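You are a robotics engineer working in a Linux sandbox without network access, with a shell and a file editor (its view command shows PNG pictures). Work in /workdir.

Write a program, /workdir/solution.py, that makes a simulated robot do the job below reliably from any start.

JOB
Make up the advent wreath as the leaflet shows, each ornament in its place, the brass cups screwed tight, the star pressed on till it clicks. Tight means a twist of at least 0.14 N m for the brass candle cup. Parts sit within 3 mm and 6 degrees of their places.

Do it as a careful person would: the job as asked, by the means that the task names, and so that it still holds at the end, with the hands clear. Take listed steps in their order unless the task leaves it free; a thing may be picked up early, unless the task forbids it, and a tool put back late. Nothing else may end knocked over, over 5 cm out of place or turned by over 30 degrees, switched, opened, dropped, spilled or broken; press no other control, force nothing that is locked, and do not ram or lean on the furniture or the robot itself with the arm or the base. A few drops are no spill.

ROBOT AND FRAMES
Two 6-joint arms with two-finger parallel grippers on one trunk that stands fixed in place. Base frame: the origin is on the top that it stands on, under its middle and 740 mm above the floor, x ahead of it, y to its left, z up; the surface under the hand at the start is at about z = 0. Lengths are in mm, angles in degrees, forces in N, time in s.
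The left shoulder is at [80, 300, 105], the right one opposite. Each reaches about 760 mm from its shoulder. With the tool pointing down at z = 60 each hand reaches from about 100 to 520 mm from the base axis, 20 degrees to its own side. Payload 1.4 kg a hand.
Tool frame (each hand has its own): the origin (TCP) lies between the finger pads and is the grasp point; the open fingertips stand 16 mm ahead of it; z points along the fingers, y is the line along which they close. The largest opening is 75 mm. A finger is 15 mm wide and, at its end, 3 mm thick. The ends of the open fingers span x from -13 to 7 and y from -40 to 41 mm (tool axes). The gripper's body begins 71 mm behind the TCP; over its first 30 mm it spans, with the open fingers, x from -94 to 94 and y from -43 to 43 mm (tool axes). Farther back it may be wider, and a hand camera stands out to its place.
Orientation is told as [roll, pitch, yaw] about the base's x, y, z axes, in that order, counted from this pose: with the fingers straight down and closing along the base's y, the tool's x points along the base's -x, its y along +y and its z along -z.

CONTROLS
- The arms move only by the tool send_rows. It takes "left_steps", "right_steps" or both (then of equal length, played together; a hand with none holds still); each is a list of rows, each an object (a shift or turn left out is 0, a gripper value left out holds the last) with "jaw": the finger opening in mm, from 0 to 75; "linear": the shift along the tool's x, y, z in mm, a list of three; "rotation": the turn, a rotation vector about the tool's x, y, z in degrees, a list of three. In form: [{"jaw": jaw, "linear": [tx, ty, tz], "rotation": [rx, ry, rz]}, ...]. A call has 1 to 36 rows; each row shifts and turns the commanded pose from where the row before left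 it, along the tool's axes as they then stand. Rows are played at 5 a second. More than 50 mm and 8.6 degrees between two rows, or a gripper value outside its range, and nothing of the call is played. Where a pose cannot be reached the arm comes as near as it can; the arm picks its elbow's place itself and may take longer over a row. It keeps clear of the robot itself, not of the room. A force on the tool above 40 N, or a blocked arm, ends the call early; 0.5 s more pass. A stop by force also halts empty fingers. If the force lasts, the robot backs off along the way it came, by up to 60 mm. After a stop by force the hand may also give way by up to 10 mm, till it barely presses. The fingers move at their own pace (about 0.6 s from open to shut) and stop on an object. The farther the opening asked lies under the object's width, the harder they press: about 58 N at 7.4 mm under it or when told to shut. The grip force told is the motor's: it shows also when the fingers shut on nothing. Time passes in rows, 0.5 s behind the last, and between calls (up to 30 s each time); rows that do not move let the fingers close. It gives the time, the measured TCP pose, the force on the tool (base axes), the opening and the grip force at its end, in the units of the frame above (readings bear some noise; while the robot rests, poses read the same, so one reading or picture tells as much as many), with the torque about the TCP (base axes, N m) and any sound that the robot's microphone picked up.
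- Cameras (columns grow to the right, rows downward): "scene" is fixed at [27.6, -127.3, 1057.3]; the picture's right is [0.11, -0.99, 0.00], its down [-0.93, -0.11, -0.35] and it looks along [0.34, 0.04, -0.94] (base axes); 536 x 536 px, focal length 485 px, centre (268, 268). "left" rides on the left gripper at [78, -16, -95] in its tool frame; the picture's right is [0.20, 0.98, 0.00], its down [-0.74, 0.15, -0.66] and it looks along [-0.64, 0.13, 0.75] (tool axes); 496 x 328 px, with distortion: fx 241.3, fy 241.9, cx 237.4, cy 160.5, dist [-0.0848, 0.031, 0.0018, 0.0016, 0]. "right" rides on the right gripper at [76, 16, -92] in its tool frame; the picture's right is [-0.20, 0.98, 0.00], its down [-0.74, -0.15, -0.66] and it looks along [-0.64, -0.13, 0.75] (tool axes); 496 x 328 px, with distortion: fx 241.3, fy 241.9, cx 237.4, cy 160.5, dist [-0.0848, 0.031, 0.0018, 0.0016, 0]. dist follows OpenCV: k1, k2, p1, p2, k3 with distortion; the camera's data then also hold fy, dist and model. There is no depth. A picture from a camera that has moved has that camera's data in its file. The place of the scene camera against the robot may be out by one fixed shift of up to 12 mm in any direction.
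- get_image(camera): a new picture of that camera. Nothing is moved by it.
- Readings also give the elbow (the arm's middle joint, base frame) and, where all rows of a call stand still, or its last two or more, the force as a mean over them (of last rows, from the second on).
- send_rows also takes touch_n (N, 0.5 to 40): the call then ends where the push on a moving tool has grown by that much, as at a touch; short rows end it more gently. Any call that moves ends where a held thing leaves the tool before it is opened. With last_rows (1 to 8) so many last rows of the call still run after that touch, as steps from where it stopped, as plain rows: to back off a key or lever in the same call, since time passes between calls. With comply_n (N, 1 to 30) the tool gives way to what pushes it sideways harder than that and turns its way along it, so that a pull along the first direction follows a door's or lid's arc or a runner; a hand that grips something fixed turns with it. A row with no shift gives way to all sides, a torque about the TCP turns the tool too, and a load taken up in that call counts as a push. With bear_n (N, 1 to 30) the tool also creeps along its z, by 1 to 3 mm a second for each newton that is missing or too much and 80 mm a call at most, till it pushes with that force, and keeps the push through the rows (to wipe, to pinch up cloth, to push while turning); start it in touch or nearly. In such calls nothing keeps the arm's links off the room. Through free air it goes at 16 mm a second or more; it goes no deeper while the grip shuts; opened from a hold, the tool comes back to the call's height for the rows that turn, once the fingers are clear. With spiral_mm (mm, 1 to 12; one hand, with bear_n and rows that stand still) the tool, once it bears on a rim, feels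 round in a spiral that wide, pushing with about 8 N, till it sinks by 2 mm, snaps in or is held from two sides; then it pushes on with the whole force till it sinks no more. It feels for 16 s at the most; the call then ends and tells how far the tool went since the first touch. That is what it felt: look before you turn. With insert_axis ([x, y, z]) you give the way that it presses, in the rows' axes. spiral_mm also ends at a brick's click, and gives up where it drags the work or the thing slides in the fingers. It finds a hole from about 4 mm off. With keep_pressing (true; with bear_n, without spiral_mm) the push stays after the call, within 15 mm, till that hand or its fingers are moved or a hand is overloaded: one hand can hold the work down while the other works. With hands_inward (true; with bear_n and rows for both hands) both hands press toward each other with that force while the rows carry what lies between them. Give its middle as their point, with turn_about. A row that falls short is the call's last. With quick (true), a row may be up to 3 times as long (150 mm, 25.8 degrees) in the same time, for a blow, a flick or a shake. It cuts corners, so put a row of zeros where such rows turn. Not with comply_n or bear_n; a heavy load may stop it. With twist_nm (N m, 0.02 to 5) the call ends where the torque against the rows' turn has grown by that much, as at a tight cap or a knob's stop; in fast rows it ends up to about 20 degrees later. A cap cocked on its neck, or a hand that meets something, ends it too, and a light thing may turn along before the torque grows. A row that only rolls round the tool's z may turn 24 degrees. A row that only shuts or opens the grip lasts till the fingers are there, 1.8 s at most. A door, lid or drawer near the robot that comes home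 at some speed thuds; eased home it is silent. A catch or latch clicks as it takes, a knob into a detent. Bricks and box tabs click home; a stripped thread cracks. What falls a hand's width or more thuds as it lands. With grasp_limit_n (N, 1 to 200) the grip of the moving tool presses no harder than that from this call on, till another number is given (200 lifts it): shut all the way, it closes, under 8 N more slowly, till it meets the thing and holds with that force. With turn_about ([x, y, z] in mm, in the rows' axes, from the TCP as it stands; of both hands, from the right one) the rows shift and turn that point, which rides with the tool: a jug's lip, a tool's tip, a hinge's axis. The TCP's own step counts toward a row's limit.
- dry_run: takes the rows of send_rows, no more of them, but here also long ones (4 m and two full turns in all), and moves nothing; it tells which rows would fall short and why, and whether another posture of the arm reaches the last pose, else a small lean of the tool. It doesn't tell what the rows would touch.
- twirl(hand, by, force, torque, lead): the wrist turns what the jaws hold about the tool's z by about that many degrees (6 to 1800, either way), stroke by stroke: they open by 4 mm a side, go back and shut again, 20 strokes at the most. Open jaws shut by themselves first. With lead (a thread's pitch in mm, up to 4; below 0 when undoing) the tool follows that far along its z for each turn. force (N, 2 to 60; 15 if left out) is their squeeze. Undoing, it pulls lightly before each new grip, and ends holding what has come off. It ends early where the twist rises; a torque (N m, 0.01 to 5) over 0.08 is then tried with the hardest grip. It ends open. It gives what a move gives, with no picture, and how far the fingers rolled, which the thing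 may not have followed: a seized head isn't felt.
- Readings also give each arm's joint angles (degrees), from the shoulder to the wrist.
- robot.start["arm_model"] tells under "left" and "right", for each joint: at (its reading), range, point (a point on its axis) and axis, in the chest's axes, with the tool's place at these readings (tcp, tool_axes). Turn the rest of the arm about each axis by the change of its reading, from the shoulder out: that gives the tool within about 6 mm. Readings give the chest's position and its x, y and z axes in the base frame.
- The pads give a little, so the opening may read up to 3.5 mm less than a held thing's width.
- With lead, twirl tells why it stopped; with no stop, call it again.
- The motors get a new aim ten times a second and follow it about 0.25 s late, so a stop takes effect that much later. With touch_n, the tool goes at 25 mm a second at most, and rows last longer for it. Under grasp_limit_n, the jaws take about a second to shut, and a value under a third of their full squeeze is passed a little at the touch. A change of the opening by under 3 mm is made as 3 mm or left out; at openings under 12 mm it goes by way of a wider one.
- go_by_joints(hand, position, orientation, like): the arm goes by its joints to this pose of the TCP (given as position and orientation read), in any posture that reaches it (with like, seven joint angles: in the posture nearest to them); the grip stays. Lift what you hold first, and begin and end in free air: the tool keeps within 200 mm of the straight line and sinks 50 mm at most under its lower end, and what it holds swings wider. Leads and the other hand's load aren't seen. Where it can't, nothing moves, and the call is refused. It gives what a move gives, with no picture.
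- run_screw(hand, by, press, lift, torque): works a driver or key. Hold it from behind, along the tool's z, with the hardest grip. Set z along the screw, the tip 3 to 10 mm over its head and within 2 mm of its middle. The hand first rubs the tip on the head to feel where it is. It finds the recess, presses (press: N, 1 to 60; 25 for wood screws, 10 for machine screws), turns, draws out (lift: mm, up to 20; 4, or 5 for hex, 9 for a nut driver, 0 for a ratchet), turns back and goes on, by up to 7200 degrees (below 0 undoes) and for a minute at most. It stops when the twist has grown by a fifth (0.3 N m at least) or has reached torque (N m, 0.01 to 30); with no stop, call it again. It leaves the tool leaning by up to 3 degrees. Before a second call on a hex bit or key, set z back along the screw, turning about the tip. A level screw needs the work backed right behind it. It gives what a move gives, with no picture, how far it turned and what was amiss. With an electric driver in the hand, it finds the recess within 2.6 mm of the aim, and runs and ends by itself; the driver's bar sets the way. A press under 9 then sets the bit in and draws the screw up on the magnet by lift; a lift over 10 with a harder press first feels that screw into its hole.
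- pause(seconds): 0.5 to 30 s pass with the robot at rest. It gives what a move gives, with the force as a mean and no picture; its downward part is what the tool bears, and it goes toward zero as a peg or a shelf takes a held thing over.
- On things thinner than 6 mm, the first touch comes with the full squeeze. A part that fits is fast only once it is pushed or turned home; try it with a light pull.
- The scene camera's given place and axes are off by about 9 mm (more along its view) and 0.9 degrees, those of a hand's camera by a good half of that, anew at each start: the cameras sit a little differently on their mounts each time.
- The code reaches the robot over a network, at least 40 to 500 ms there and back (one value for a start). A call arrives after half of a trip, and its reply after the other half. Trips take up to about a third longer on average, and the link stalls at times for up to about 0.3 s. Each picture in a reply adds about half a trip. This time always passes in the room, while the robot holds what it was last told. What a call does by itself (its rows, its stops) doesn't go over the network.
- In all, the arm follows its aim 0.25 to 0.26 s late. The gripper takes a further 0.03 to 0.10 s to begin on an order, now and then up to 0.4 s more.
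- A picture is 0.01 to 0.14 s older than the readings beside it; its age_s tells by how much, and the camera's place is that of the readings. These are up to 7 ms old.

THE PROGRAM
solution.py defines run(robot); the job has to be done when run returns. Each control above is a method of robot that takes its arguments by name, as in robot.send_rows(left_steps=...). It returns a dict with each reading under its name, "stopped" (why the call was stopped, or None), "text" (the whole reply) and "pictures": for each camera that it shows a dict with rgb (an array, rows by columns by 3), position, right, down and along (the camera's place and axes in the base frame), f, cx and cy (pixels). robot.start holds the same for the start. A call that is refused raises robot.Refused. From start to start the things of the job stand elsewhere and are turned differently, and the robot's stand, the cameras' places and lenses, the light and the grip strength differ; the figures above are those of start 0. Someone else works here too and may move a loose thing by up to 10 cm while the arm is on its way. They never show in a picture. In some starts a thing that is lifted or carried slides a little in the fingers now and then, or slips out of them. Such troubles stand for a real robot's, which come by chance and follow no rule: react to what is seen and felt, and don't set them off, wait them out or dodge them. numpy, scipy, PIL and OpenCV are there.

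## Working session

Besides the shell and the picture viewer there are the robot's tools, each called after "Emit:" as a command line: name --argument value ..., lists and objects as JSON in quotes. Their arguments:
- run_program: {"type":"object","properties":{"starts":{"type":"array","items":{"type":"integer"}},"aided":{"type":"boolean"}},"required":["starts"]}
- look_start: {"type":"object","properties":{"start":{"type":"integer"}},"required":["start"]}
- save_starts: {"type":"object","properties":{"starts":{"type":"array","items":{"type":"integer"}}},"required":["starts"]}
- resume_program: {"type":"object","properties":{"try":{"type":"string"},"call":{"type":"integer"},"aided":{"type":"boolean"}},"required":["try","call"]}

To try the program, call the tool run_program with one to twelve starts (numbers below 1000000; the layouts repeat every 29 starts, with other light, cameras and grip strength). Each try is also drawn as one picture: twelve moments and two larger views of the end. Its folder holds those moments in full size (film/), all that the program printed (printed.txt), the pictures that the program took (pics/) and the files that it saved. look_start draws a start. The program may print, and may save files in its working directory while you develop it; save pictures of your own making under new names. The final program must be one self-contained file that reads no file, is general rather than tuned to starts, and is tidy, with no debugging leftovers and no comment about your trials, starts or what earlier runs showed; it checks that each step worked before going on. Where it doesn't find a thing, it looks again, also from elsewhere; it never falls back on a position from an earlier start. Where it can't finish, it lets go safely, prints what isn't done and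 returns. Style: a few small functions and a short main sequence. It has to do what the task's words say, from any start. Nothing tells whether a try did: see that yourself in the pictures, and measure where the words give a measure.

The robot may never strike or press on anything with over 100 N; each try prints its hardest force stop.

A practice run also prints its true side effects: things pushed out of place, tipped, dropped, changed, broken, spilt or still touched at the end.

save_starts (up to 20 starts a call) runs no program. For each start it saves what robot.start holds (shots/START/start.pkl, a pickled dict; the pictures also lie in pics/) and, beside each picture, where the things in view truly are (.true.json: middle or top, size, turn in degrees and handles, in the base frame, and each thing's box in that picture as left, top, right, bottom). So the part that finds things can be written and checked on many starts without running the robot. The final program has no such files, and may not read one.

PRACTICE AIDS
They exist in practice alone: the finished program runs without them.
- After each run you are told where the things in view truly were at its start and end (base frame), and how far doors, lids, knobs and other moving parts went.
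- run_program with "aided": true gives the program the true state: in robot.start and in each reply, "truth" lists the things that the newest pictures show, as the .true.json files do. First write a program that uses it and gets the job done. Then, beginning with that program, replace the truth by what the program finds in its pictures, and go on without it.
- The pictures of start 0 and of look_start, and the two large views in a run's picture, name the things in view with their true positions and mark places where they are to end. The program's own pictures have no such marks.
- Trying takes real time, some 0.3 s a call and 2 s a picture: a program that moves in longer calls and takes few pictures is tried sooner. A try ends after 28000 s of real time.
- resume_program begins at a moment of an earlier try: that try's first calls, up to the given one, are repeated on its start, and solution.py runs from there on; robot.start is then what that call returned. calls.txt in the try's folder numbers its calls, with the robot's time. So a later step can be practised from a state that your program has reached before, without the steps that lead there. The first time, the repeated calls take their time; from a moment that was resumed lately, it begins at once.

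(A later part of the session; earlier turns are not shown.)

```bash
cd /workdir; cat src/e_plan.py src/f_site.py
```

```text
from d_shapes import *
# ---------------------------------------------------------------- keeping clear

TRAVEL_GAP = 25.


def solid(pose, half, radius):
    """A box with its upright edges rounded off; with no length and width it is a cylinder."""
    return np.r_[pose[0], pose[1].ravel(), half, radius]


def part_solids(part):
    solids = []
    for colour, points, _ in part.shape:
        low, high = points.min(0), points.max(0)
        half = (high - low) / 2
        radius = 0.5 if colour == "grey" else half[:2].min()
        solids.append(solid(compose(part.pose, ((low + high) / 2, LEVEL)), half - [radius, radius, 0], radius))
    return solids


def part_balls(part):
    """Balls that fill out a part, in its own frame."""
    balls = []
    for _, points, _ in part.shape:
        radius, low, high = abs(points[:, :2]).max(), points[:, 2].min(), points[:, 2].max()
        inset = min(0.7 * radius, (high - low) / 2)
        balls += [(0, 0, z, radius) for z in np.linspace(low + inset, high - inset, int((high - low) / (radius + 3)) + 1)]
    return np.array(balls)


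def rod(a, b, radius):
    return solid(((a + b) / 2, swing(UP, b - a)), (0, 0, norm(b - a) / 2 + 0.7 * radius), radius)


def clearance(balls, solids):
    """The least gap between each set of balls (x, y, z, radius) and the solids."""
    sets = balls.reshape(-1, *balls.shape[-2:])
    if len(sets) > 1 and balls.size * len(solids) > 1e6:
        return np.concatenate([clearance(half, solids) for half in np.array_split(sets, 2)]).reshape(balls.shape[:-2])
    axes = solids[:, 3:12].reshape(-1, 3, 3).astype(np.float32)
    middles = np.einsum("mi,mij->jm", solids[:, :3], axes).astype(np.float32)
    half, radius = solids[:, 12:15].T.astype(np.float32), solids[:, 15].astype(np.float32)
    balls = balls.astype(np.float32)
    x, y, z = (abs(balls[..., :3] @ axes[:, :, k].T - middles[k]) - half[k] for k in range(3))
    across = np.sqrt(np.maximum(x, 0) ** 2 + np.maximum(y, 0) ** 2) - radius
    gap = np.sqrt(np.maximum(across, 0) ** 2 + np.maximum(z, 0) ** 2) + np.minimum(np.maximum(across, z), 0)
    return (gap.min(-1) - balls[..., 3]).min(-1)


def finger_balls(jaw):
    balls = []
    for z in (13.6, 7, -1, -10, -20, -32, -45, -59):
        front = np.interp(z, [-70, -41, -1, 16], [-75, -47, -16, -3])
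        r = np.interp(z, [-49, -13, 16], [12, 3.5, 1.5])
        for x in np.linspace(front + r, 6.5 - r, int((6.5 - front) / (8 + r)) + 2):
            balls += [(x, side * (jaw / 2 + r), z, r) for side in (-1, 1)]
    return np.array(balls)


def body_balls(sign):
    """The gripper's body, the wrist and the camera on its bracket."""
    balls = [(x, y, -81, 16) for x in np.linspace(-79, -7, 5) for y in np.linspace(-32, 32, 4)]
    balls += [(x, y, z, 4) for x in (-90, 4) for y in (-42, 42) for z in (-72, -97)]
    balls += [(-44, 0, z, 36) for z in (-118, -142, -166)]
    balls += [(x, y * sign, z, r) for x, y, z, r in ((86, -17, -104, 25), (58, -12, -116, 17), (34, -8, -120, 17),
                                                     (10, -4, -122, 17))]
    return np.array(balls)


def carried(balls, poses):
    """Balls of the tool's frame at each of these tool poses."""
    points = balls[:, :3] @ np.swapaxes(poses[1], -1, -2) + poses[0][..., None, :]
    return np.concatenate([points, np.broadcast_to(balls[:, 3:], points.shape[:-1] + (1,))], -1)


def strung(a, b, count, radius):
    points = np.linspace(a, b, count, axis=-2)
    return np.concatenate([points, np.full(points.shape[:-1] + (1,), radius)], -1)


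def arm_solids(arm):
    """The room that the other arm has to leave to this one."""
    elbow, hinge, wrist, tool = links(arm.base, arm.q)
    hand = [solid(compose(tool, (np.array(at), LEVEL)), half, 35) for at, half in
            (((-43, 0, -45), (45, 45, 85)), ((60, 0, -110), (45, 25, 55)))]
    return hand + [rod(arm.root * [1, 1, 0], arm.root, 60), rod(arm.root, elbow, 65), rod(elbow, hinge, 75),
                   rod(hinge, wrist, 75), rod(wrist, tool[0] - 100 * tool[1][:, 2], 75)]


def arm_gap(arm, postures, things, ground, jaw, load):
    """How far the arm, with a load of balls, stays from things, ground and itself. The fingers may skim the ground."""
    elbow, hinge, wrist, tools = links(arm.base, postures)
    fingers = carried(finger_balls(jaw), tools)
    body = carried(np.vstack([body_balls(arm.sign), load]), tools)
    hand = np.concatenate([fingers, body], -2)
    upper = strung(np.broadcast_to(arm.root, elbow.shape), elbow, 7, 38)
    limbs = np.concatenate([strung(elbow, hinge, 7, 50), strung(hinge, wrist, 2, 42), upper[..., 3:, :]], -2)
    own = clearance(hand, np.array([rod(arm.root * [1, 1, 0], arm.root - 10 * UP, 48)]))
    own = np.minimum(own, (norm(hand[..., None, :3] - upper[..., None, :, :3]).min(-1) - hand[..., 3] - 38).min(-1))
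    skim = clearance(fingers, ground)
    return np.min([own, clearance(np.concatenate([hand, limbs], -2), things), 10 + skim, 8 + 4 * skim,
                   clearance(np.concatenate([body, limbs], -2), ground)], axis=0)


def waypoints(arm, ends, count):
    """Postures to pass through: above the two ends, folded up, and scattered in between."""
    folded = [np.r_[q[0], HOME[1:4], q[4:] * share] for q in ends for share in (0, 1)]
    raised = [q + np.array([0, -1, more, -more / 2, 0, 0]) * by for q in ends for by in (5, 10, 20, 35)
              for more in (-0.7, 0, 0.7)]
    anchors = np.array(list(ends) + folded)
    mixed = CHANCE.dirichlet(np.full(len(anchors), 0.3), count) @ anchors
    return np.vstack([folded, raised, mixed + CHANCE.normal(0, [10, 10, 12, 15, 15, 20], (count, 6))])


def route(arm, goal, gap):
    """A clear way of postures from here to the goal; gap(postures) tells how clear they are."""
    ends = np.array([arm.q, goal])
    end_places, end_gaps = forward(arm.base, ends)[0], gap(ends)

    def clear(postures):
        away = norm(forward(arm.base, postures)[0][:, None] - end_places)
        return gap(postures) > np.minimum((end_gaps - 2 + 0.2 * away).min(1), TRAVEL_GAP)

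    for count in (20, 150):
        nodes = waypoints(arm, ends, count)
        nodes = np.vstack([ends, nodes[clear(nodes) & (arm.room(nodes) > 3)]])
        cost = norm((nodes[:, None] - nodes) * [1, 1, 1, 0.5, 0.5, 0.3]) + 8
        legs = {}
        for _ in range(2 * count):
            towards, chain = dijkstra(cost, indices=1, return_predecessors=True)[1], [0]
            while chain[-1] not in (1, -9999):
                chain.append(towards[chain[-1]])
            if chain[-1] != 1:
                break
            for a, b in zip(chain, chain[1:]):
                if (a, b) not in legs:
                    legs[a, b] = arm.sweep(nodes[a], nodes[b])
                    if not clear(np.linspace(nodes[a], nodes[b], 2 * len(legs[a, b]) + 1)[1:-1]).all():
                        cost[a, b] = cost[b, a] = np.inf
                        break
            else:
                return np.vstack([np.vstack([legs[leg], legs[leg][-1:]]) for leg in zip(chain, chain[1:])])
    raise Trouble(f"no clear way for the {arm.side} arm")
from e_plan import *
import hook  #DEV
# ---------------------------------------------------------------- the work place


class Site:
    """What is known of the work place: the arms, the wreath, the boards and the parts."""

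    def __init__(self, robot):
        self.arms = [Arm(robot, "left"), Arm(robot, "right")]
        self.wreath = self.middle = None   # its pose now, and where on the table it stood at first
        self.parts, self.boards = [], []
        self.unseen = True   # while so, the hands stay above anything that may stand on the table

    def note(self, *words):  #DEV
        say("[%d]" % self.arms[0].robot.n, *words)  #DEV
    def truth(self, part, foot=None): return hook.truth(self, part, foot)  #DEV
    def checkpoint(self): hook.checkpoint(self)  #DEV

    def other(self, arm):
        return self.arms[arm is self.arms[0]]

    def missing(self):
        return [kind for kind in KINDS if sum(part.kind == kind for part in self.parts) < KINDS[kind].count]

    def in_seat(self, kind, seat):
        return next((part for part in self.parts if (part.kind, part.seat) == (kind, seat)), None)

    def clicked(self):
        return any("snap" in arm.sounds for arm in self.arms)

    def room(self):
        """The robot's trunk, and the walls and the leaflet, which stand about the wreath."""
        boxes = (([0, 1050, 0], (2000, 490, 2000), LEVEL), ([0, -1100, 0], (2000, 495, 2000), LEVEL),
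                 ([880, 0, 0], (495, 2000, 2000), LEVEL), ([256, 0, 126], (25, 265, 140), spin(1, 18)))
        return [solid((0 * UP, LEVEL), (0, 0, 60), 60), solid((0 * UP, LEVEL), (0, 0, 1200), 35)] + [
            solid((self.middle + at, R), half, 5) for at, half, R in boxes]

    def ground(self):
        """The table, the wreath's base and the boards' plates."""
        base = solid((self.wreath[0] * [1, 1, 0.5], LEVEL), (0, 0, WREATH_TOP / 2), WREATH_RADIUS + 2)
        return [solid((-500 * UP, LEVEL), (2000, 2000, 500), 1), base] + [part_solids(board)[0] for board in self.boards]

    def things(self, but=()):
        """The boards' rails and the parts that are not in a hand."""
        but = [*but, *(arm.load for arm in self.arms)]
        return [piece for board in self.boards for piece in part_solids(board)[1:]] + [
            piece for part in self.parts if part not in but for piece in part_solids(part)]

    def level(self, point):
        """The height of the table, board, rail or wreath under a point."""
        solids = np.array(self.ground() + self.things(but=self.parts))
        return next((z for z in (WREATH_TOP, 26., 8.) if clearance(np.array([[*point[:2], z - 1, 0]]), solids) < 0), 0.)

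    def gap(self, arm, jaw, but=(), laden=True):
        """A function that tells how clear of everything the arm is in each of some postures."""
        things = self.room() + self.things(but) + arm_solids(self.other(arm))
        things += [solid((np.array([600., 0, 0]), LEVEL), (480, 900, 122), 5)] * self.unseen
        load = carried(part_balls(arm.load), arm.held) if arm.load and laden else np.zeros((0, 4))
        things, ground = np.array(things), np.array(self.ground())
        return lambda postures: arm_gap(arm, postures, things, ground, jaw, load)

    def travel(self, arm, posture, jaw=None):
        if norm(posture - arm.q) > 3 or jaw:
            arm.run(route(arm, posture, self.gap(arm, jaw or arm.width)), jaw=jaw, still=1)
        arm.free_height = arm.pose[0][2]

    def park(self, arm):
        self.travel(arm, HOME)


def wreath_viewpoints(site, arm, count=9):
    """Postures as unlike each other as can be, each of which shows most of the wreath's marks."""
    yaw, lean, side, x, y, z = CHANCE.uniform([-100, -5, -25, -140, -140, 150], [100, 50, 25, 140, 140, 300], (6000, 6)).T
    tools = site.wreath[0] * [1, 1, 0] + np.c_[x, y, z], tool_axes(bearing(site.wreath[0] - arm.root) + yaw, lean, side)
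    postures, cameras = arm.joints(tools), compose(tools, arm.mount)
    shown = arm.blind.sees(arm.blind.project(put(site.wreath, MARKS), cameras), 12).sum(1)
    sights = cameras[0] - site.wreath[0]
    postures = postures[(shown >= 8) & (arm.room(postures) > 5) & (norm(sights) < 370) & (unit(sights)[:, 2] > 0.65)][:250]
    postures = postures[site.gap(arm, 75)(postures) > TRAVEL_GAP]
    chosen = [arm.q]
    for _ in range(count):
        chosen.append(postures[norm((postures[:, None] - chosen) * [3, 2, 1.5, 0.7, 1, 0.6]).min(1).argmax()])
    return sorted(chosen[1:], key=lambda q: q[5])


def first_view(arm, wreath):
    """Looks about from high up until the wreath shows. Gives the view and the wreath's rough x, y and yaw."""
    for target in (wreath[:2], [300, 110 * arm.sign], [300, -110 * arm.sign], [420, 0], [200, 0]):
        target = np.r_[target, WREATH_TOP]
        arm.follow(arm.sweep(arm.q, arm.joints(viewing_pose(arm, target, bearing(target - arm.root), 22, 0, 340))))
        view = arm.look()
        if found := match_marks(view, wreath[2], 45):
            return view, found
    raise Trouble("the wreath is not to be seen")


def learn_arms(site):
    """Finds the wreath and calibrates both arms on it."""
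    wreath, views = np.array([320., 0., 0.]), []
    for arm in site.arms:
        arm.follow(np.vstack([up := arm.line((arm.pose[0] + 70 * UP, tool_axes(0, 20))), arm.sweep(up[-1], HOME)]), jaw=75)
    for arm in site.arms:
        view, found = first_view(arm, wreath)
        wreath = calibrate([arm], [view], found)
        site.wreath, site.middle = wreath_pose(*wreath), wreath * [1, 1, 0]
        views.append(view)
        for q in wreath_viewpoints(site, arm):
            site.travel(arm, q)
            view = arm.look()
            if match_marks(view, wreath[2], 20):
                views.append(view)
        site.park(arm)
    wreath = calibrate(site.arms, views, wreath)
    for arm in site.arms:
        arm.tips = find_fingertips([view for view in views if view.arm is arm])
    wreath = calibrate(site.arms, views, wreath)
    site.wreath, site.middle = wreath_pose(*wreath), wreath * [1, 1, 0]
    site.note("learnt", wreath, round(calibrate.rms, 2), len(views))  #DEV


def viewpoints(arm, targets, near, far, count):
    """Scattered postures from which the arm's camera looks at one of the targets, and the camera's poses."""
    aims = targets[CHANCE.integers(len(targets), size=count)]
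    yaw, lean, side, distance = CHANCE.uniform([-115, -25, -25, near], [115, 45, 25, far], (count, 4)).T
    postures = arm.joints(viewing_pose(arm, aims, bearing(aims - arm.root) + yaw, lean, side, distance))
    postures = postures[arm.room(postures) > 4]
    return postures, compose(forward(arm.base, postures), arm.mount)


def survey_postures(site, arm, cells, count):
    """A few postures that between them show each cell of the table from several sides."""
    postures, cameras = viewpoints(arm, cells, 260, 420, 3000)
    clear = site.gap(arm, 75)(postures) > TRAVEL_GAP
    postures, cameras = postures[clear], (cameras[0][clear], cameras[1][clear])
    sights = cameras[0][:, None] - cells
    worth = arm.blind.sees(arm.blind.project(cells, cameras), 18) * np.clip(unit(sights)[..., 2] * 5 - 2.5, 0, 1)
    worth *= np.minimum(330 / norm(sights), 1) ** 2
    chosen = []
    for _ in range(count):
        chosen.append(worth.sum(1).argmax())
        alike = (unit(sights) * unit(sights[chosen[-1]])).sum(-1) > np.cos(np.radians(22))
        worth *= np.where(worth[chosen[-1]] > 0, np.where(alike, 0.15, 0.45), 1)
    order = [arm.q]
    left = list(postures[chosen])
    while left:
        order.append(left.pop(np.argmin([norm(q - order[-1]) for q in left])))
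    return order[1:]


def table_cells(site, step):
    x, y = np.mgrid[-250:240:step, -530:540:step].reshape(2, -1)
    cells = np.c_[x, y, 0 * x + 20] + site.middle
    return cells[cells[:, 0] > 110]


def survey_views(site, arm, cells, count):
    views = []
    for q in survey_postures(site, arm, cells, count):
        site.travel(arm, q, 75)
        views.append(arm.look())
    site.park(arm)
    return views
```

```bash
cd /workdir; cat src/h_grasp.py
```

```text
from g_find import *
# ---------------------------------------------------------------- measuring against the wreath

# Height of each kind's foot at the mouth of its seat, and at home in it.
DEPTHS = {"cup": (41, 38), "candle": (64, 45), "star": (130.4, 123.4)} | dict.fromkeys(
    ("fir", "blue", "gold", "cone", "rose"), (WREATH_TOP, 16.4))


def seated(site, kind, seat):
    """A part as it stands when it has been put in a seat."""
    mouth, home = DEPTHS[kind]
    return Part(kind, compose(site.wreath, (SEATS[seat] + (home - WREATH_TOP) * UP, LEVEL)),
                -99. if kind in ("cup", "star") else mouth)


def mark_misses(site, view, marks, reach):
    """A function that tells how badly a camera pose puts the wreath's free holes and studs on the marks found."""
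    points = put(site.wreath, MARKS)
    apart = norm(view.project(points)[:, None] - marks[:, :2]) + 999 * (IS_STUD[:, None] != (marks[:, 2] > 0.25))
    near = apart.min(1, initial=999) < [reach * scale_at(view, point) + 1 for point in points]
    near &= view.sees(view.project(points)) & ~np.isin(range(9), [part.seat for part in site.parts])
    pixels = marks[apart[near].argmin(1), :2] if near.any() else np.zeros((0, 2))
    view.landmarks = near.sum()
    return lambda camera: (view.project(points[near], camera) - pixels).ravel() / (0.15 * reach)


def measure(site, views, parts, prior):
    """Fits the views to the wreath and the cups fixed on it, and with them the parts; prior(cameras, poses) holds those.

    Each view keeps as its fix the motion that takes places on the wreath to where its arm finds them.
    """
    raw, marks = [view.pose for view in views], [find_marks(view.rgb) for view in views]
    cups = [part for part in site.parts if part.kind == "cup" and part.fast and part not in parts]
    steady = near_pose(site.wreath, [2.5, 2.5, 1.5], 0.5, 1)
    for reach in REACHES:
        fixed = [[mark_misses(site, view, found, reach)] + [edge_misses(unhidden(view, cup, site.parts), cup, reach)
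                                                            for cup in cups] for view, found in zip(views, marks)]
        loose = [[edge_misses(unhidden(view, part, site.parts), part, reach) for part in parts] for view in views]

        def misses(*poses):
            cameras, places = poses[:len(views)], poses[len(views):]
            out = [prior(cameras, places)]
            for camera, before, landmarks, edges in zip(cameras, raw, fixed, loose):
                out += [steady(compose(compose(before, inverse(camera)), site.wreath))]
                out += [term(camera=camera) for term in landmarks] + [term(at, camera) for term, at in zip(edges, places)]
            return np.concatenate(out)

        poses = refine(misses, [thing.pose for thing in views + parts],
                       [site.wreath[0]] * len(views) + [part.core for part in parts])
        for thing, pose in zip(views + parts, poses):
            thing.pose = pose
    for view, before in zip(views, raw):
        view.fix = compose(before, inverse(view.pose))


def shows_well(site, views, part):
    return max(likeness([unhidden(view, part, site.parts)], part) for view in views) > 0.45


def in_fingers(held, grip):
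    """A prior for a part's pose in the tool's frame: it can slide and pivot only along the pads."""
    pad = put(inverse(held), grip.depth * UP)
    return lambda at: np.r_[(put(at, pad) - put(held, pad)) / [2, 0.6, 2], turn_of(at[1] @ held[1].T) / [1.5, 3, 1.5]]


def load_in_view(site, arm, view):
    """The held part's pose in the tool's frame as the hand's camera shows it, and whether it has slipped far."""
    part, tool, pad = arm.load, arm.pose, arm.grip.depth * UP
    part.pose = compose(tool, arm.held)
    views, down = [unhidden(view, part, site.parts)], unit(-tool[1][2] * [1, 0, 1])

    def fitted(held):
        prior = in_fingers(held, arm.grip)
        return fit_part(views, part.at(compose(tool, held)), lambda at: prior(compose(inverse(tool), at)))

    slips = {(slide, pivot): compose((pad + slide * down, spin(1, pivot)), shifted(arm.held, -pad))
             for slide in range(-8, 29, 4) for pivot in range(-45, 46, 15) if slide > 4 or slide < -4 or pivot}
    slip = max(slips, key=lambda slip: likeness(views, part.at(compose(tool, slips[slip]))) - abs(slip[1]) / 200)
    near, far = fitted(arm.held), fitted(slips[slip])
    slipped = likeness(views, far) > likeness(views, near) + 0.06 + abs(slip[1]) / 300
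    if slipped: site.note("  SLIP", slip, round(likeness(views, near), 2), round(likeness(views, far), 2))  #DEV
    return compose(inverse(tool), (far if slipped else near).pose), slipped


def watch_post(site, arm, point):
    """A posture from which the free arm sees a point from the side of the one that works there, or None."""
    worker = site.other(arm)
    postures, cameras = viewpoints(arm, point[None], 170, 400, 8000)
    sights, own = cameras[0] - point, compose(worker.pose, worker.mount)[0] - point
    worth = norm(np.cross(unit(sights), unit(own))) - norm(sights) / 500 - abs(unit(sights)[:, 2] - 0.55)
    hand = carried(np.vstack([finger_balls(worker.width), body_balls(worker.sign)]), worker.pose)
    blocks = site.things() + [solid((at[:3], LEVEL), (0, 0, at[3]), at[3]) for at in hand[::2]]
    clear = clearance(strung(point + 30 * unit(sights), cameras[0], 25, 0), np.array(blocks)) > 8
    postures, worth = postures[clear], worth[clear]
    gaps = site.gap(arm, 75)(postures) if clear.any() else np.zeros(1)
    return postures[np.argmax(worth + np.minimum(gaps, 50) / 120 - 9 * (gaps < TRAVEL_GAP))] if gaps.max() > TRAVEL_GAP else None


def watch(site, arm, point):
    """Sends the free arm to watch a point. Tells whether it got there."""
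    for _ in range(2):
        if (post := watch_post(site, arm, point)) is not None:
            try:
                site.travel(arm, post, 75)
                return True
            except Trouble as trouble:
                site.note("  no watch", trouble)  #DEV
                site.park(arm)
    return False


def side_view(arm, worker):
    """The free arm's view, in which the working hand counts as covering things."""
    view = arm.look()
    view.covered |= grown(hand_mask(view, compose(inverse(worker.pose), view.pose), worker.width), 2)
    return view


# ---------------------------------------------------------------- choosing a grip

# Height on the part; depth on the pads; opening; force; the part's width; the lift that clears the part; the best lean;
# turns about the part's axis that give the same grip; slant about the star's middle, to another pair of its points.
ANY_TURN = tuple(range(0, 360, 10))
Grip = collections.namedtuple("Grip", "height depth opening force width rise lean turns slant", defaults=(ANY_TURN, 0))
STAR_FACES = Grip(20, 8, 28, 45, 7, 32, 15, (0, 180))
GRIPS = {
    "cup": [Grip(24.5, 6, 46, 40, 26, 30, 12), Grip(4.5, 11.5, 44, 30, 23.5, 30, 12)],
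    "candle": [Grip(70, 9, 40, 30, 20, 45, 24), Grip(55, 9, 40, 30, 20, 45, 24)],
    "fir": [Grip(97, 6, 38, 30, 19.5, 38, 24), Grip(66, 6, 52, 30, 30, 45, 24)],
    "star": [STAR_FACES] + [Grip(23.6, 12.5, 48, 30, 33, 30, 24, (90, 270), slant) for slant in (0, 72, 144)],
    "blue": [Grip(41, 6, 48, 30, 29, 38, 33)],
    "gold": [Grip(41, 6, 48, 30, 29, 38, 33)],
    "cone": [Grip(39, 6, 52, 25, 30.5, 40, 39)],
    "rose": [Grip(39, 6, 56, 10, 34.5, 38, 33)],
}
LEANS = np.arange(-180, 180, 6.)
LOOSE = 12.   # how far the fingers open to let go
Way = collections.namedtuple("Way", "worth spare part arm grip hold")


def holds(grip, leans, turns):
    """Tool poses in a part's frame, by lean and turn."""
    axes = tool_axes(0, np.asarray(leans, float)[..., None])
    slanted = compose((18 * UP, spin(0, grip.slant)), ((grip.height - 18) * UP - axes @ [0, 0, grip.depth], axes))
    return compose((0 * UP, spin(2, np.asarray(turns, float))), slanted)


def ease(site, arm, part, grip, tools, jaw):
    """How many mm the arm has to spare, up to 20, at each of these tool poses on a part and above them."""
    rises = np.multiply.outer([0, 0.5, 1], grip.rise * UP).reshape(3, *[1] * (tools[0].ndim - 1), 3)
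    postures, upward = arm.joints(shifted(tools, rises)), tools[1][..., 2, :]
    room, lean = arm.room(postures).min(0), np.degrees(np.arctan2(-upward[..., 0], -upward[..., 2]))
    spare = np.minimum(2 * room, 20 - 0.14 * abs(lean - grip.lean))
    usable = (room > 0) & (abs(lean) < 100) & (abs(upward[..., 1]) < 0.6)
    if usable.any():
        body = carried(body_balls(arm.sign), (tools[0][usable], tools[1][usable]))
        gaps = site.gap(arm, jaw, [part], laden=False)(postures[:, usable]).min(0)
        spare[usable] = np.min([spare[usable], gaps, clearance(body, np.array(part_solids(part))) + 5], axis=0)
    return np.where(usable, spare + 0.01 * room, -99)


def turns_at(place, grip):
    return ANY_TURN if place.tilt < 1 else grip.turns


def chances(site, part, leaving=False):
    """The ease of every hold, by arm and grip, for taking a part or for leaving it there at any turn."""
    table = {}
    for arm, grip in itertools.product(site.arms, GRIPS[part.kind]):
        turns, jaw = (turns_at(part, grip), grip.width + LOOSE) if leaving else (grip.turns, grip.opening)
        table[arm, grip] = ease(site, arm, part, grip, compose(part.pose, holds(grip, LEANS, turns)), jaw)
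    return table


def best_way(part, here, there):
    """The hold that suits best both where a part is and where it is to go."""
    ways = []
    for arm, grip in here:
        taking, leaving = here[arm, grip], there[arm, grip].max(1, keepdims=True)
        spare = np.minimum(taking, leaving)
        worth = np.where(spare > 4, spare + 0.2 * (taking + leaving) - 2 * GRIPS[part.kind].index(grip), spare - 20)
        lean, turned = np.unravel_index(worth.argmax(), worth.shape)
        hold = [x[0] for x in holds(grip, LEANS[lean], [grip.turns[turned]])]
        ways.append(Way(worth.max(), spare[lean, turned], part, arm, grip, hold))
    return max(ways, key=lambda way: way.worth)


def free_spots(site, count):
    """Clear places on the table, well apart from each other and not far from the robot."""
    cells = table_cells(site, 20) * [1, 1, 0]
    cells = cells[abs(cells - site.middle)[:, 1] < 470]
    solids = np.array(site.room() + site.ground()[1:] + site.things() + [rod(a.root * [1, 1, 0], a.root, 110) for a in site.arms])
    clear = clearance(np.c_[cells, 0 * cells[:, 0]][:, None] + [0, 0, 6, 0], solids)
    worth = np.minimum(clear, 75) - 0.15 * abs(np.min([norm(cells - arm.root) for arm in site.arms], axis=0) - 340)
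    for _ in range(count):
        best = worth.argmax()
        yield cells[best], clear[best]
        worth[norm(cells - cells[best]) < 90] = -999


def resting_places(site, kind):
    """Poses in which a part can be put down for a while, spot by spot."""
    for spot, clear in free_spots(site, 10):
        if clear > 0.6 * KINDS[kind].core + 25:
            yield [resting(kind, tilt, heading, spot, 0) for tilt in KINDS[kind].stable
                   for heading in (range(0, 360, 30) if tilt else [0])]


def plan_way(site, parts, goal):
    """The way to take one of the parts, and where to: the goal or, if that is awkward, a place to take it anew."""
    there, heres = chances(site, goal, True), [chances(site, part) for part in parts]
    direct = max((best_way(part, here, there) for part, here in zip(parts, heres)), key=lambda way: way.worth)
    plans = [(direct.spare + 2, direct, goal)]
    for places in resting_places(site, goal.kind):
        if max(plan[0] for plan in plans) > 7:
            break
        for place in places:
            between = chances(site, place)
            onward = best_way(place, between, there)
            way = max((best_way(part, here, between) for part, here in zip(parts, heres)), key=lambda way: way.worth)
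            plans.append((min(way.spare, onward.spare - 3) + 0.05 * onward.worth, way, place))
    _, way, place = max(plans, key=lambda plan: plan[0])
    if way.spare < 1:
        raise Trouble(f"no hand can get at the {goal.kind}")
    return way, place
```

```bash
cd /workdir; cat src/i_job.py
```

```text
from h_grasp import *
# ---------------------------------------------------------------- taking and leaving


def close_on(arm, grip):
    arm.set_jaw(0, grip.force)
    if abs(arm.width - grip.width) > 2 + 0.15 * grip.width:
        raise Trouble(f"the fingers closed to {arm.width} mm instead of {grip.width}")


def let_go(arm):
    """Takes the strain off the arm and opens the fingers a little."""
    arm.follow([arm.q], free=False)
    arm.set_jaw(min(arm.width + LOOSE, 75), 30)
    arm.load = None


def rise(arm, by):
    arm.move(shifted(arm.pose, by * UP), free=False)


def check_load(site, arm):
    """Sees how the part lies in the fingers. Tells whether it shows there."""
    part, view = arm.load, arm.look()
    part.floor = -99.
    before = arm.held  #DEV
    arm.held, _ = load_in_view(site, arm, view)
    part.pose = compose(arm.pose, arm.held)
    site.note("  held", arm.held[0] - before[0], round(angle(before[1][:, 2], arm.held[1][:, 2]), 1), round(likeness([unhidden(view, part, site.parts)], part), 2), arm.width, site.truth(part))  #DEV
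    return shows_well(site, [view], part)


def look_closely(site, arm, part):
    """Corrects a part's pose from close by. Tells whether it lies much as was thought."""
    view, expected, others = arm.look(), part.pose, [other for other in site.parts if other is not part]
    clear = [unhidden(view, part, others)]
    fitted = settled(clear, part, (5, 5, 1.5))
    fresh = identify(site, [view], [part.kind], part.core, others) if likeness(clear, fitted) < 0.9 else fitted
    seen = fresh if fresh is not fitted and fresh.score > likeness(clear, fitted) + 0.12 else fitted
    site.note("  seen", seen.core - part.core, round(seen.tilt), round(likeness(clear, fitted), 2), round(fresh.score, 2), site.truth(seen))  #DEV
    if likeness(clear, seen) < 0.5:
        raise Trouble(f"the {part.kind} is not where it was")
    part.pose, part.floor = seen.pose, seen.floor
    return seen is fitted and norm(part.pose[0] - expected[0]) < 8


def take(site, way):
    """Grips a part and lifts it. Tells whether it lay as planned for."""
    _, _, part, arm, grip, hold = way
    site.note("take", part.kind, arm.side, part.pose[0], round(part.tilt), "grip", GRIPS[part.kind].index(grip), "spare %.0f" % way.spare, "lean %.0f" % np.degrees(np.arctan2(-hold[1][2, 0], -hold[1][2, 2])))  #DEV
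    site.travel(arm, arm.joints(shifted(compose(part.pose, hold), grip.rise * UP)), grip.opening)
    if not look_closely(site, arm, part):
        return False
    tool = shifted(compose(part.pose, hold), -1.5 * UP * (part.tilt > 60))
    arm.move(shifted(tool, 8 * UP))
    arm.follow(arm.run_up(tool), free=part.tilt < 60)
    close_on(arm, grip)
    arm.load, arm.grip, arm.held = part, grip, inverse(hold)
    rise(arm, grip.rise)
    if not check_load(site, arm):
        raise Trouble(f"the {part.kind} is not in the fingers as it should be")
    return True


def easiest_turn(site, arm, place):
    """The ease with which the held part can be left at a place, and its pose there at the best turn about its axis."""
    turns = turns_at(place, arm.grip)
    poses = compose(place.pose, (np.zeros((len(turns), 3)), spin(2, np.subtract(turns, turns[0]))))
    spare = ease(site, arm, place, arm.grip, compose(poses, inverse(arm.held)), arm.width + LOOSE)
    return spare.max(), (poses[0][spare.argmax()], poses[1][spare.argmax()])


def carry(site, arm, place):
    """Brings the held part above a place. Gives the pose that it will have there."""
    spare, pose = easiest_turn(site, arm, place)
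    if spare < 1:
        raise Trouble(f"the {place.kind} cannot be put there as it is held")
    site.travel(arm, arm.joints(shifted(compose(pose, inverse(arm.held)), arm.grip.rise * UP)))
    return pose


def put_down(site, arm, place):
    part, pose = arm.load, carry(site, arm, place)
    site.note("put down", part.kind, pose[0], round(place.tilt))  #DEV
    check_load(site, arm)
    arm.move(shifted(compose(pose, inverse(arm.held)), -2 * UP), step=3, free=False)
    let_go(arm)
    part.pose, part.floor = pose, -99.
    rise(arm, arm.grip.rise)
    site.park(arm)


# ---------------------------------------------------------------- putting in

def look_together(site, arm, watched):
    return [arm.look()] + ([side_view(site.other(arm), arm)] if watched else [])


def in_its_seat(site, part):
    """A prior that keeps a part near its seat."""
    mouth, home = DEPTHS[part.kind]
    upright = swing(part.pose[1][:, 2], UP) @ part.pose[1]
    return near_pose((seated(site, part.kind, part.seat).pose[0], upright), [2, 2, 4], 3, about=mouth - home)


def observe(site, arm, watched, goal):
    """Measures the held part against its seat. Gives the tool pose that has it home, and its foot's way from there."""
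    part, views = arm.load, look_together(site, arm, watched)
    seen, slipped = load_in_view(site, arm, views[0])
    arm.held = seen if slipped else arm.held
    part.pose = compose(arm.pose, arm.held)
    firs = [site.in_seat("fir", 8)] * (part.kind == "star")
    fingers, stands = in_fingers(arm.held, arm.grip), [in_its_seat(site, fir) for fir in firs]

    def held(camera, pose):
        return compose(compose(arm.mount, inverse(camera)), pose)

    measure(site, views, [part] + firs, lambda cameras, poses: np.concatenate(
        [fingers(held(cameras[0], poses[0]))] + [stand(poses[1]) for stand in stands]))
    foot = put(firs[0].pose, (DEPTHS["star"][1] - DEPTHS["fir"][1]) * UP) if firs else goal[0]
    site.note("  obs", part.pose[0] - foot, "tilt %.1f" % part.tilt, "held", held(views[0].pose, part.pose)[0] - arm.held[0], "fix", *[put(v.fix, foot) - foot for v in views], [int(v.landmarks) for v in views], "like %.2f" % likeness([unhidden(v, part, site.parts) for v in views], part), site.truth(part, foot))  #DEV
    arm.held = held(views[0].pose, part.pose)
    if not shows_well(site, views, part):
        raise Trouble(f"the {part.kind} is not in the fingers as it should be")
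    return compose(compose(views[0].fix, (foot, goal[1])), inverse(arm.held)), part.pose[0] - foot


def find_mouth(site, arm, watched, goal):
    """Dips the held part at its seat until its foot is seen to go in. Gives how far it still is from home."""
    mouth, home = DEPTHS[arm.load.kind]
    depth, planned = mouth - home, arm.pose[1]
    for aside in [np.zeros(3)] * 3 + list(spin(2, [0, 180, 90, 270]) @ [1.2, 0, 0]):
        tool, _ = observe(site, arm, watched, goal)
        if norm(turn_of(tool[1] @ planned.T)) > 12:
            raise Trouble(f"the {arm.load.kind} has turned in the fingers")
        above = shifted(tool, aside + (depth + 3) * UP)
        arm.run(arm.run_up(above))
        arm.settle(above, 0.6)
        arm.move(shifted(tool, aside + (depth - 6) * UP), step=2, free=False)
        _, away = observe(site, arm, watched, goal)
        if away[2] < depth - 2 and norm(away[:2]) < 3:
            return away[2]
        rise(arm, 14)
    raise Trouble(f"the {arm.load.kind} does not go into its seat")


def insert(site, arm, seat):
    """Puts the held part in a seat, while the other hand's camera watches from the side."""
    part, watcher = arm.load, site.other(arm)
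    place, (mouth, home) = seated(site, part.kind, seat), DEPTHS[part.kind]
    goal = carry(site, arm, place)
    watched = watch(site, watcher, goal[0] + (mouth - home + 5) * UP)
    site.note("insert", part.kind, seat, arm.side, arm.q.round(), "watched", watched)  #DEV
    part.floor = place.floor
    left = find_mouth(site, arm, watched, goal)
    for force in (3, 10, 20):
        if left > 1.2 and part.kind != "cup":
            end = shifted(arm.pose, -left * UP)
            arm.move(end, step=3, free=False)
            arm.push(end, force)
            left = observe(site, arm, watched, goal)[1][2]
    let_go(arm)
    part.seat = seat
    rise(arm, arm.grip.rise)
    confirm(site, look_together(site, arm, watched), part)
    site.park(watcher)


def stands_right(site, views, part):
    """Whether a part that has been measured in these views stands in its seat."""
    away = part.pose[0] - seated(site, part.kind, part.seat).pose[0]
    site.note("  stands", part.kind, part.seat, away, "tilt %.1f" % part.tilt, "fix %.1f" % max(norm(put(v.fix, part.core) - part.core) for v in views), "like %.2f" % max(likeness([unhidden(v, part, site.parts)], part) for v in views), site.truth(part))  #DEV
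    return norm(away[:2]) < 4 and away[2] < 2.8 and part.tilt < 7 and shows_well(site, views, part)


def confirm(site, views, part):
    prior = in_its_seat(site, part)
    measure(site, views, [part], lambda _, poses: prior(poses[0]))
    if not stands_right(site, views, part):
        raise Trouble(f"the {part.kind} does not stand in its seat")


def put_in(site, kind, seat):
    """Fetches a part, by way of a resting place if need be, and puts it in its seat."""
    goal = seated(site, kind, seat)
    for _ in range(6):
        if holders := [arm for arm in site.arms if arm.load]:
            return insert(site, holders[0], seat)
        loose = [part for part in site.parts if part.kind == kind and part.seat is None]
        if not loose:
            raise Trouble(f"no {kind} is to be found")
        for arm in site.arms:
            site.park(arm)
        way, place = plan_way(site, loose, goal)
        if take(site, way) and place is not goal:
            put_down(site, way.arm, place)
    raise Trouble(f"the {kind} cannot be brought to its seat")


# ---------------------------------------------------------------- making fast

TIGHT = 0.32   # N m as read; the joints' friction is part of that
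THREAD = 1440   # degrees from the first turn of a cup to the last, at 1 mm a turn
CUP_GRIP = GRIPS["cup"][0]


def longest_stroke(site, cup):
    """The arm that can turn a cup farthest in one go, and its holds along that stroke, 3 degrees apart."""
    leans, turns, strokes = np.arange(-10, 46, 5.), np.arange(360, 0, -6.), []
    for arm in site.arms:
        spare = ease(site, arm, cup, CUP_GRIP, compose(cup.pose, holds(CUP_GRIP, leans, turns)), 42)
        for lean, good in zip(leans, spare > 8):
            runs, _ = ndimage.label(np.tile(good, 2))
            run = np.flatnonzero(runs == np.bincount(runs, minlength=2)[1:].argmax() + 1)
            span = 6 * min(len(run) - 1, 34)
            strokes.append((span - 2 * abs(lean - 3), arm, lean, 360 - 6 * np.median(run) if len(run) else 0, span))
    _, arm, lean, middle, span = max(strokes, key=lambda stroke: stroke[0])
    site.note("screw", arm.side, lean, span)  #DEV
    if span < 30:
        raise Trouble("no hand can turn the cup")
    return arm, holds(CUP_GRIP, lean, middle + np.arange(span / 2, -span / 2 - 1, -3))


def turn_cup(arm, tools):
    """One stroke with the cup in the fingers. Tells whether the cup became tight in it."""
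    path = arm.joints(shifted(tools, arm.pose[0] - tools[0][0] - UP))
    if arm.follow(path[2::2], free=False, twist_nm=0.2) or not arm.reply["stopped"]:
        return False
    reached = norm(path - arm.q).argmin()
    for q in path[reached + 1:reached + 10]:
        arm.follow([q], still=1, free=False)
        say("    twist", arm.twist)  #DEV
        if arm.twist > TIGHT:
            return True
    return False


def screw(site, cup):
    """Screws a cup down its stud, stroke by stroke, until it is tight."""
    cup.pose = cup.pose[0], site.wreath[1]
    arm, stroke = longest_stroke(site, cup)
    site.park(site.other(arm))
    site.travel(arm, arm.joints(shifted(compose(cup.pose, (stroke[0][0], stroke[1][0])), CUP_GRIP.rise * UP)), 42)
    view = arm.look()
    confirm(site, [view], cup)
    home = compose(site.wreath, (SEATS[cup.seat], LEVEL))
    tight = False
    while not tight:
        if cup.turned > 1.6 * THREAD:
            cup.turned = 0
            raise Trouble("the cup does not screw down")
        tools = compose(compose(view.fix, shifted(home, max(THREAD - cup.turned, 0) / 360 * UP)), stroke)
        arm.run(arm.run_up((tools[0][0], tools[1][0])))
        close_on(arm, CUP_GRIP)
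        tight = turn_cup(arm, tools)
        reached = norm(arm.joints(tools) - arm.q).argmin()
        cup.turned += 3 * reached
        if tight or cup.turned < 250: site.note("  stroke", cup.turned, arm.pose[0] - tools[0][reached], arm.twist, arm.reply[arm.side + "_ft_force"], tight, site.truth(cup))  #DEV
        let_go(arm)
        if not tight:
            arm.run(arm.joints(shifted(tools, 4 * UP))[reached::-2])
    rise(arm, CUP_GRIP.rise)
    confirm(site, [arm.look()], cup)
    if cup.turned < 0.8 * THREAD and cup.pose[0][2] > WREATH_TOP + 2.5:
        raise Trouble("the cup sticks before it is down")
    cup.pose, cup.fast = home, True


def star_askew(site, star):
    """By how much the star has to turn to face the bow."""
    return wrap(bearing(site.wreath[1][:, 1]) - bearing(star.pose[1][:, 0]), 180)


def star_hold(site, star):
    """The arm and the hold by its faces with which the star can be turned to face the bow, and that turn."""
    askew, leans, ways = star_askew(site, star), np.arange(-10, 51, 5.), []
    for arm, by, side in itertools.product(site.arms, (askew, askew - np.copysign(180, askew)), STAR_FACES.turns):
        tools = compose(star.pose, holds(STAR_FACES, leans, side + np.linspace(0, by, 8)))
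        spare = ease(site, arm, star, STAR_FACES, tools, STAR_FACES.opening).min(1)
        hold = [x[0] for x in holds(STAR_FACES, leans[spare.argmax()], [side])]
        ways.append((spare.max() - abs(by) / 60, arm, hold, by))
    spare, arm, hold, by = max(ways, key=lambda way: way[0])
    site.note("press", arm.side, spare, by, np.degrees(np.arctan2(-hold[1][2, 0], -hold[1][2, 2])))  #DEV
    if spare < 0:
        raise Trouble("no hand can get at the star")
    return arm, hold, by


def press(site, star):
    """Turns the star to face the bow and presses it on until it clicks."""
    star.pose = star.pose[0], swing(star.pose[1][:, 2], UP) @ star.pose[1]
    arm, hold, by = star_hold(site, star)
    site.park(site.other(arm))
    site.travel(arm, arm.joints(shifted(compose(star.pose, hold), STAR_FACES.rise * UP)), STAR_FACES.opening)
    view = arm.look()
    confirm(site, [view], star)
    pose = compose(view.fix, (star.pose[0], spin(2, bearing(star.pose[1][:, 0]))))
    by += wrap(star_askew(site, star) - by, 180)
    arm.move(shifted(compose(pose, hold), 8 * UP))
    arm.run(arm.run_up(compose(pose, hold)))
    close_on(arm, STAR_FACES)
    tools = compose(compose(pose, (np.zeros((12, 3)), spin(2, np.linspace(0, by, 12)))), hold)
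    arm.run(arm.joints(tools), free=False)
    for force in (6, 12, 18, 24, 30, 34):
        if not site.clicked():
            arm.push((tools[0][-1], tools[1][-1]), force)
            site.note("  push", force, arm.pose[0] - tools[0][-1], arm.reply[arm.side + "_ft_force"])  #DEV
    arm.move((tools[0][-1], tools[1][-1]), free=False)
    let_go(arm)
    star.pose = star.pose[0], spin(2, by) @ star.pose[1]
    rise(arm, STAR_FACES.rise)
    confirm(site, [arm.look()], star)
    site.note("  askew", star_askew(site, star))  #DEV
    if not site.clicked():
        raise Trouble("the star has not clicked")
    star.fast = True


# ---------------------------------------------------------------- the job

# The leaflet's order, as kind and seat. Seats count anticlockwise from the one opposite the bow; 8 is the middle.
STEPS = [("cup", 7), ("cup", 5), ("cup", 1), ("cup", 3), ("fir", 8), ("star", 8), ("blue", 2), ("cone", 0), ("rose", 4),
         ("gold", 6), ("candle", 7), ("candle", 5), ("candle", 1), ("candle", 3)]
MAKE_FAST = {"cup": screw, "star": press}


def undone(site):
    parts = [site.in_seat(*step) for step in STEPS]
    return [step for step, part in zip(STEPS, parts) if not part or part.kind in MAKE_FAST and not part.fast]


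def do_step(site, kind, seat):
    if not site.in_seat(kind, seat):
        put_in(site, kind, seat)
    if kind in MAKE_FAST:
        MAKE_FAST[kind](site, site.in_seat(kind, seat))


def follow_wreath(site, views):
    """Moves the wreath, and what stands on it, to where the views show it."""
    for _ in range(2):
        measure(site, views, [], lambda *_: [])
        seen = [compose(view.fix, site.wreath) for view in views]
        now = wreath_pose(*np.median([[*at[:2], bearing(axes[:, 0])] for at, axes in seen], axis=0))
        site.note("  wreath", now[0] - site.wreath[0], round(bearing(now[1][:, 0]) - bearing(site.wreath[1][:, 0]), 1))  #DEV
        motion, site.wreath = compose(now, inverse(site.wreath)), now
        for thing in views + [part for part in site.parts if part.seat is not None]:
            thing.pose = compose(motion, thing.pose)


def review(site):
    """Looks the wreath over from all sides and forgets what is not in its seat."""
    views = [view for arm in site.arms for view in survey_views(site, arm, put(site.wreath, SEATS + 25 * UP), 3)]
    follow_wreath(site, views)
    for part in [part for part in site.parts if part.seat is not None and not (part.kind == "cup" and part.fast)]:
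        part.pose = fit_part([unhidden(view, part, site.parts) for view in views], part, in_its_seat(site, part)).pose
        if not stands_right(site, views, part):
            site.parts.remove(part)
        elif part.kind == "star" and abs(star_askew(site, part)) > 4.5:
            part.fast = False
        if part.kind == "star": site.note("  askew", star_askew(site, part))  #DEV


def withdraw(site):
    """Takes both hands straight up and out of the way. A hand keeps the loose part that it still holds."""
    for arm in site.arms:
        arm.send([{}])
        if not arm.load or arm.width < 0.7 * arm.grip.width:
            let_go(arm)
        path = arm.line(shifted(arm.pose, max(arm.free_height - arm.pose[0][2], 0) * UP), 8)
        arm.follow(np.vstack([arm.q, path[arm.room(path) > -2]]), free=False)
    for arm in sorted(site.arms, key=lambda arm: -arm.pose[0][2]):
        site.park(arm)


def put_away(site, arm):
    """Puts the held part down on the table, as it suits the way it is held."""
    kind = arm.load.kind
    places = [resting(kind, tilt, heading, spot, 0) for spot, _ in free_spots(site, 4)
              for tilt in KINDS[kind].tilts if tilt % 180 == 0 or tilt > 60 for heading in range(0, 360 if tilt else 1, 30)]
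    put_down(site, arm, max(places, key=lambda place: easiest_turn(site, arm, place)[0] + 5 * (round(place.tilt) in KINDS[kind].stable)))


def clear_hands(site):
    withdraw(site)
    for arm in site.arms:
        if arm.load:
            put_away(site, arm)


def regroup(site, start_over):
    """After trouble: gets the hands clear and, unless one is to try again with what it holds, looks everything over."""
    clear_hands(site) if start_over else withdraw(site)
    if not any(arm.load for arm in site.arms):
        site.unseen = True
        review(site)
        survey(site)


def work(site):
    """Does the steps in their order, each with several tries, until a review finds nothing left to do."""
    troubles, count = collections.Counter(), 0
    while True:
        try:
            if count:
                regroup(site, start_over=count % 2 == 0)
            while undone(site):
                do_step(site, *undone(site)[0])
                site.checkpoint()  #DEV
            review(site)
            if not undone(site):
                return
            raise Trouble("the wreath is not as it should be")
        except Trouble as trouble:
            site.note("TROUBLE", undone(site)[:1], trouble)  #DEV
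            troubles[len(undone(site))] += 1
            if (count := troubles[len(undone(site))]) > 4:
                raise


def run(robot):
    site = Site(robot)
    try:
        learn_arms(site)
        survey(site)
        site.checkpoint()  #DEV
        work(site)
        print("The wreath is made up.")
    except Trouble as trouble:
        print(f"Stopped: {trouble}. Not done:", ", ".join(f"{kind} in seat {seat}" for kind, seat in undone(site)))
        clear_hands(site)
```

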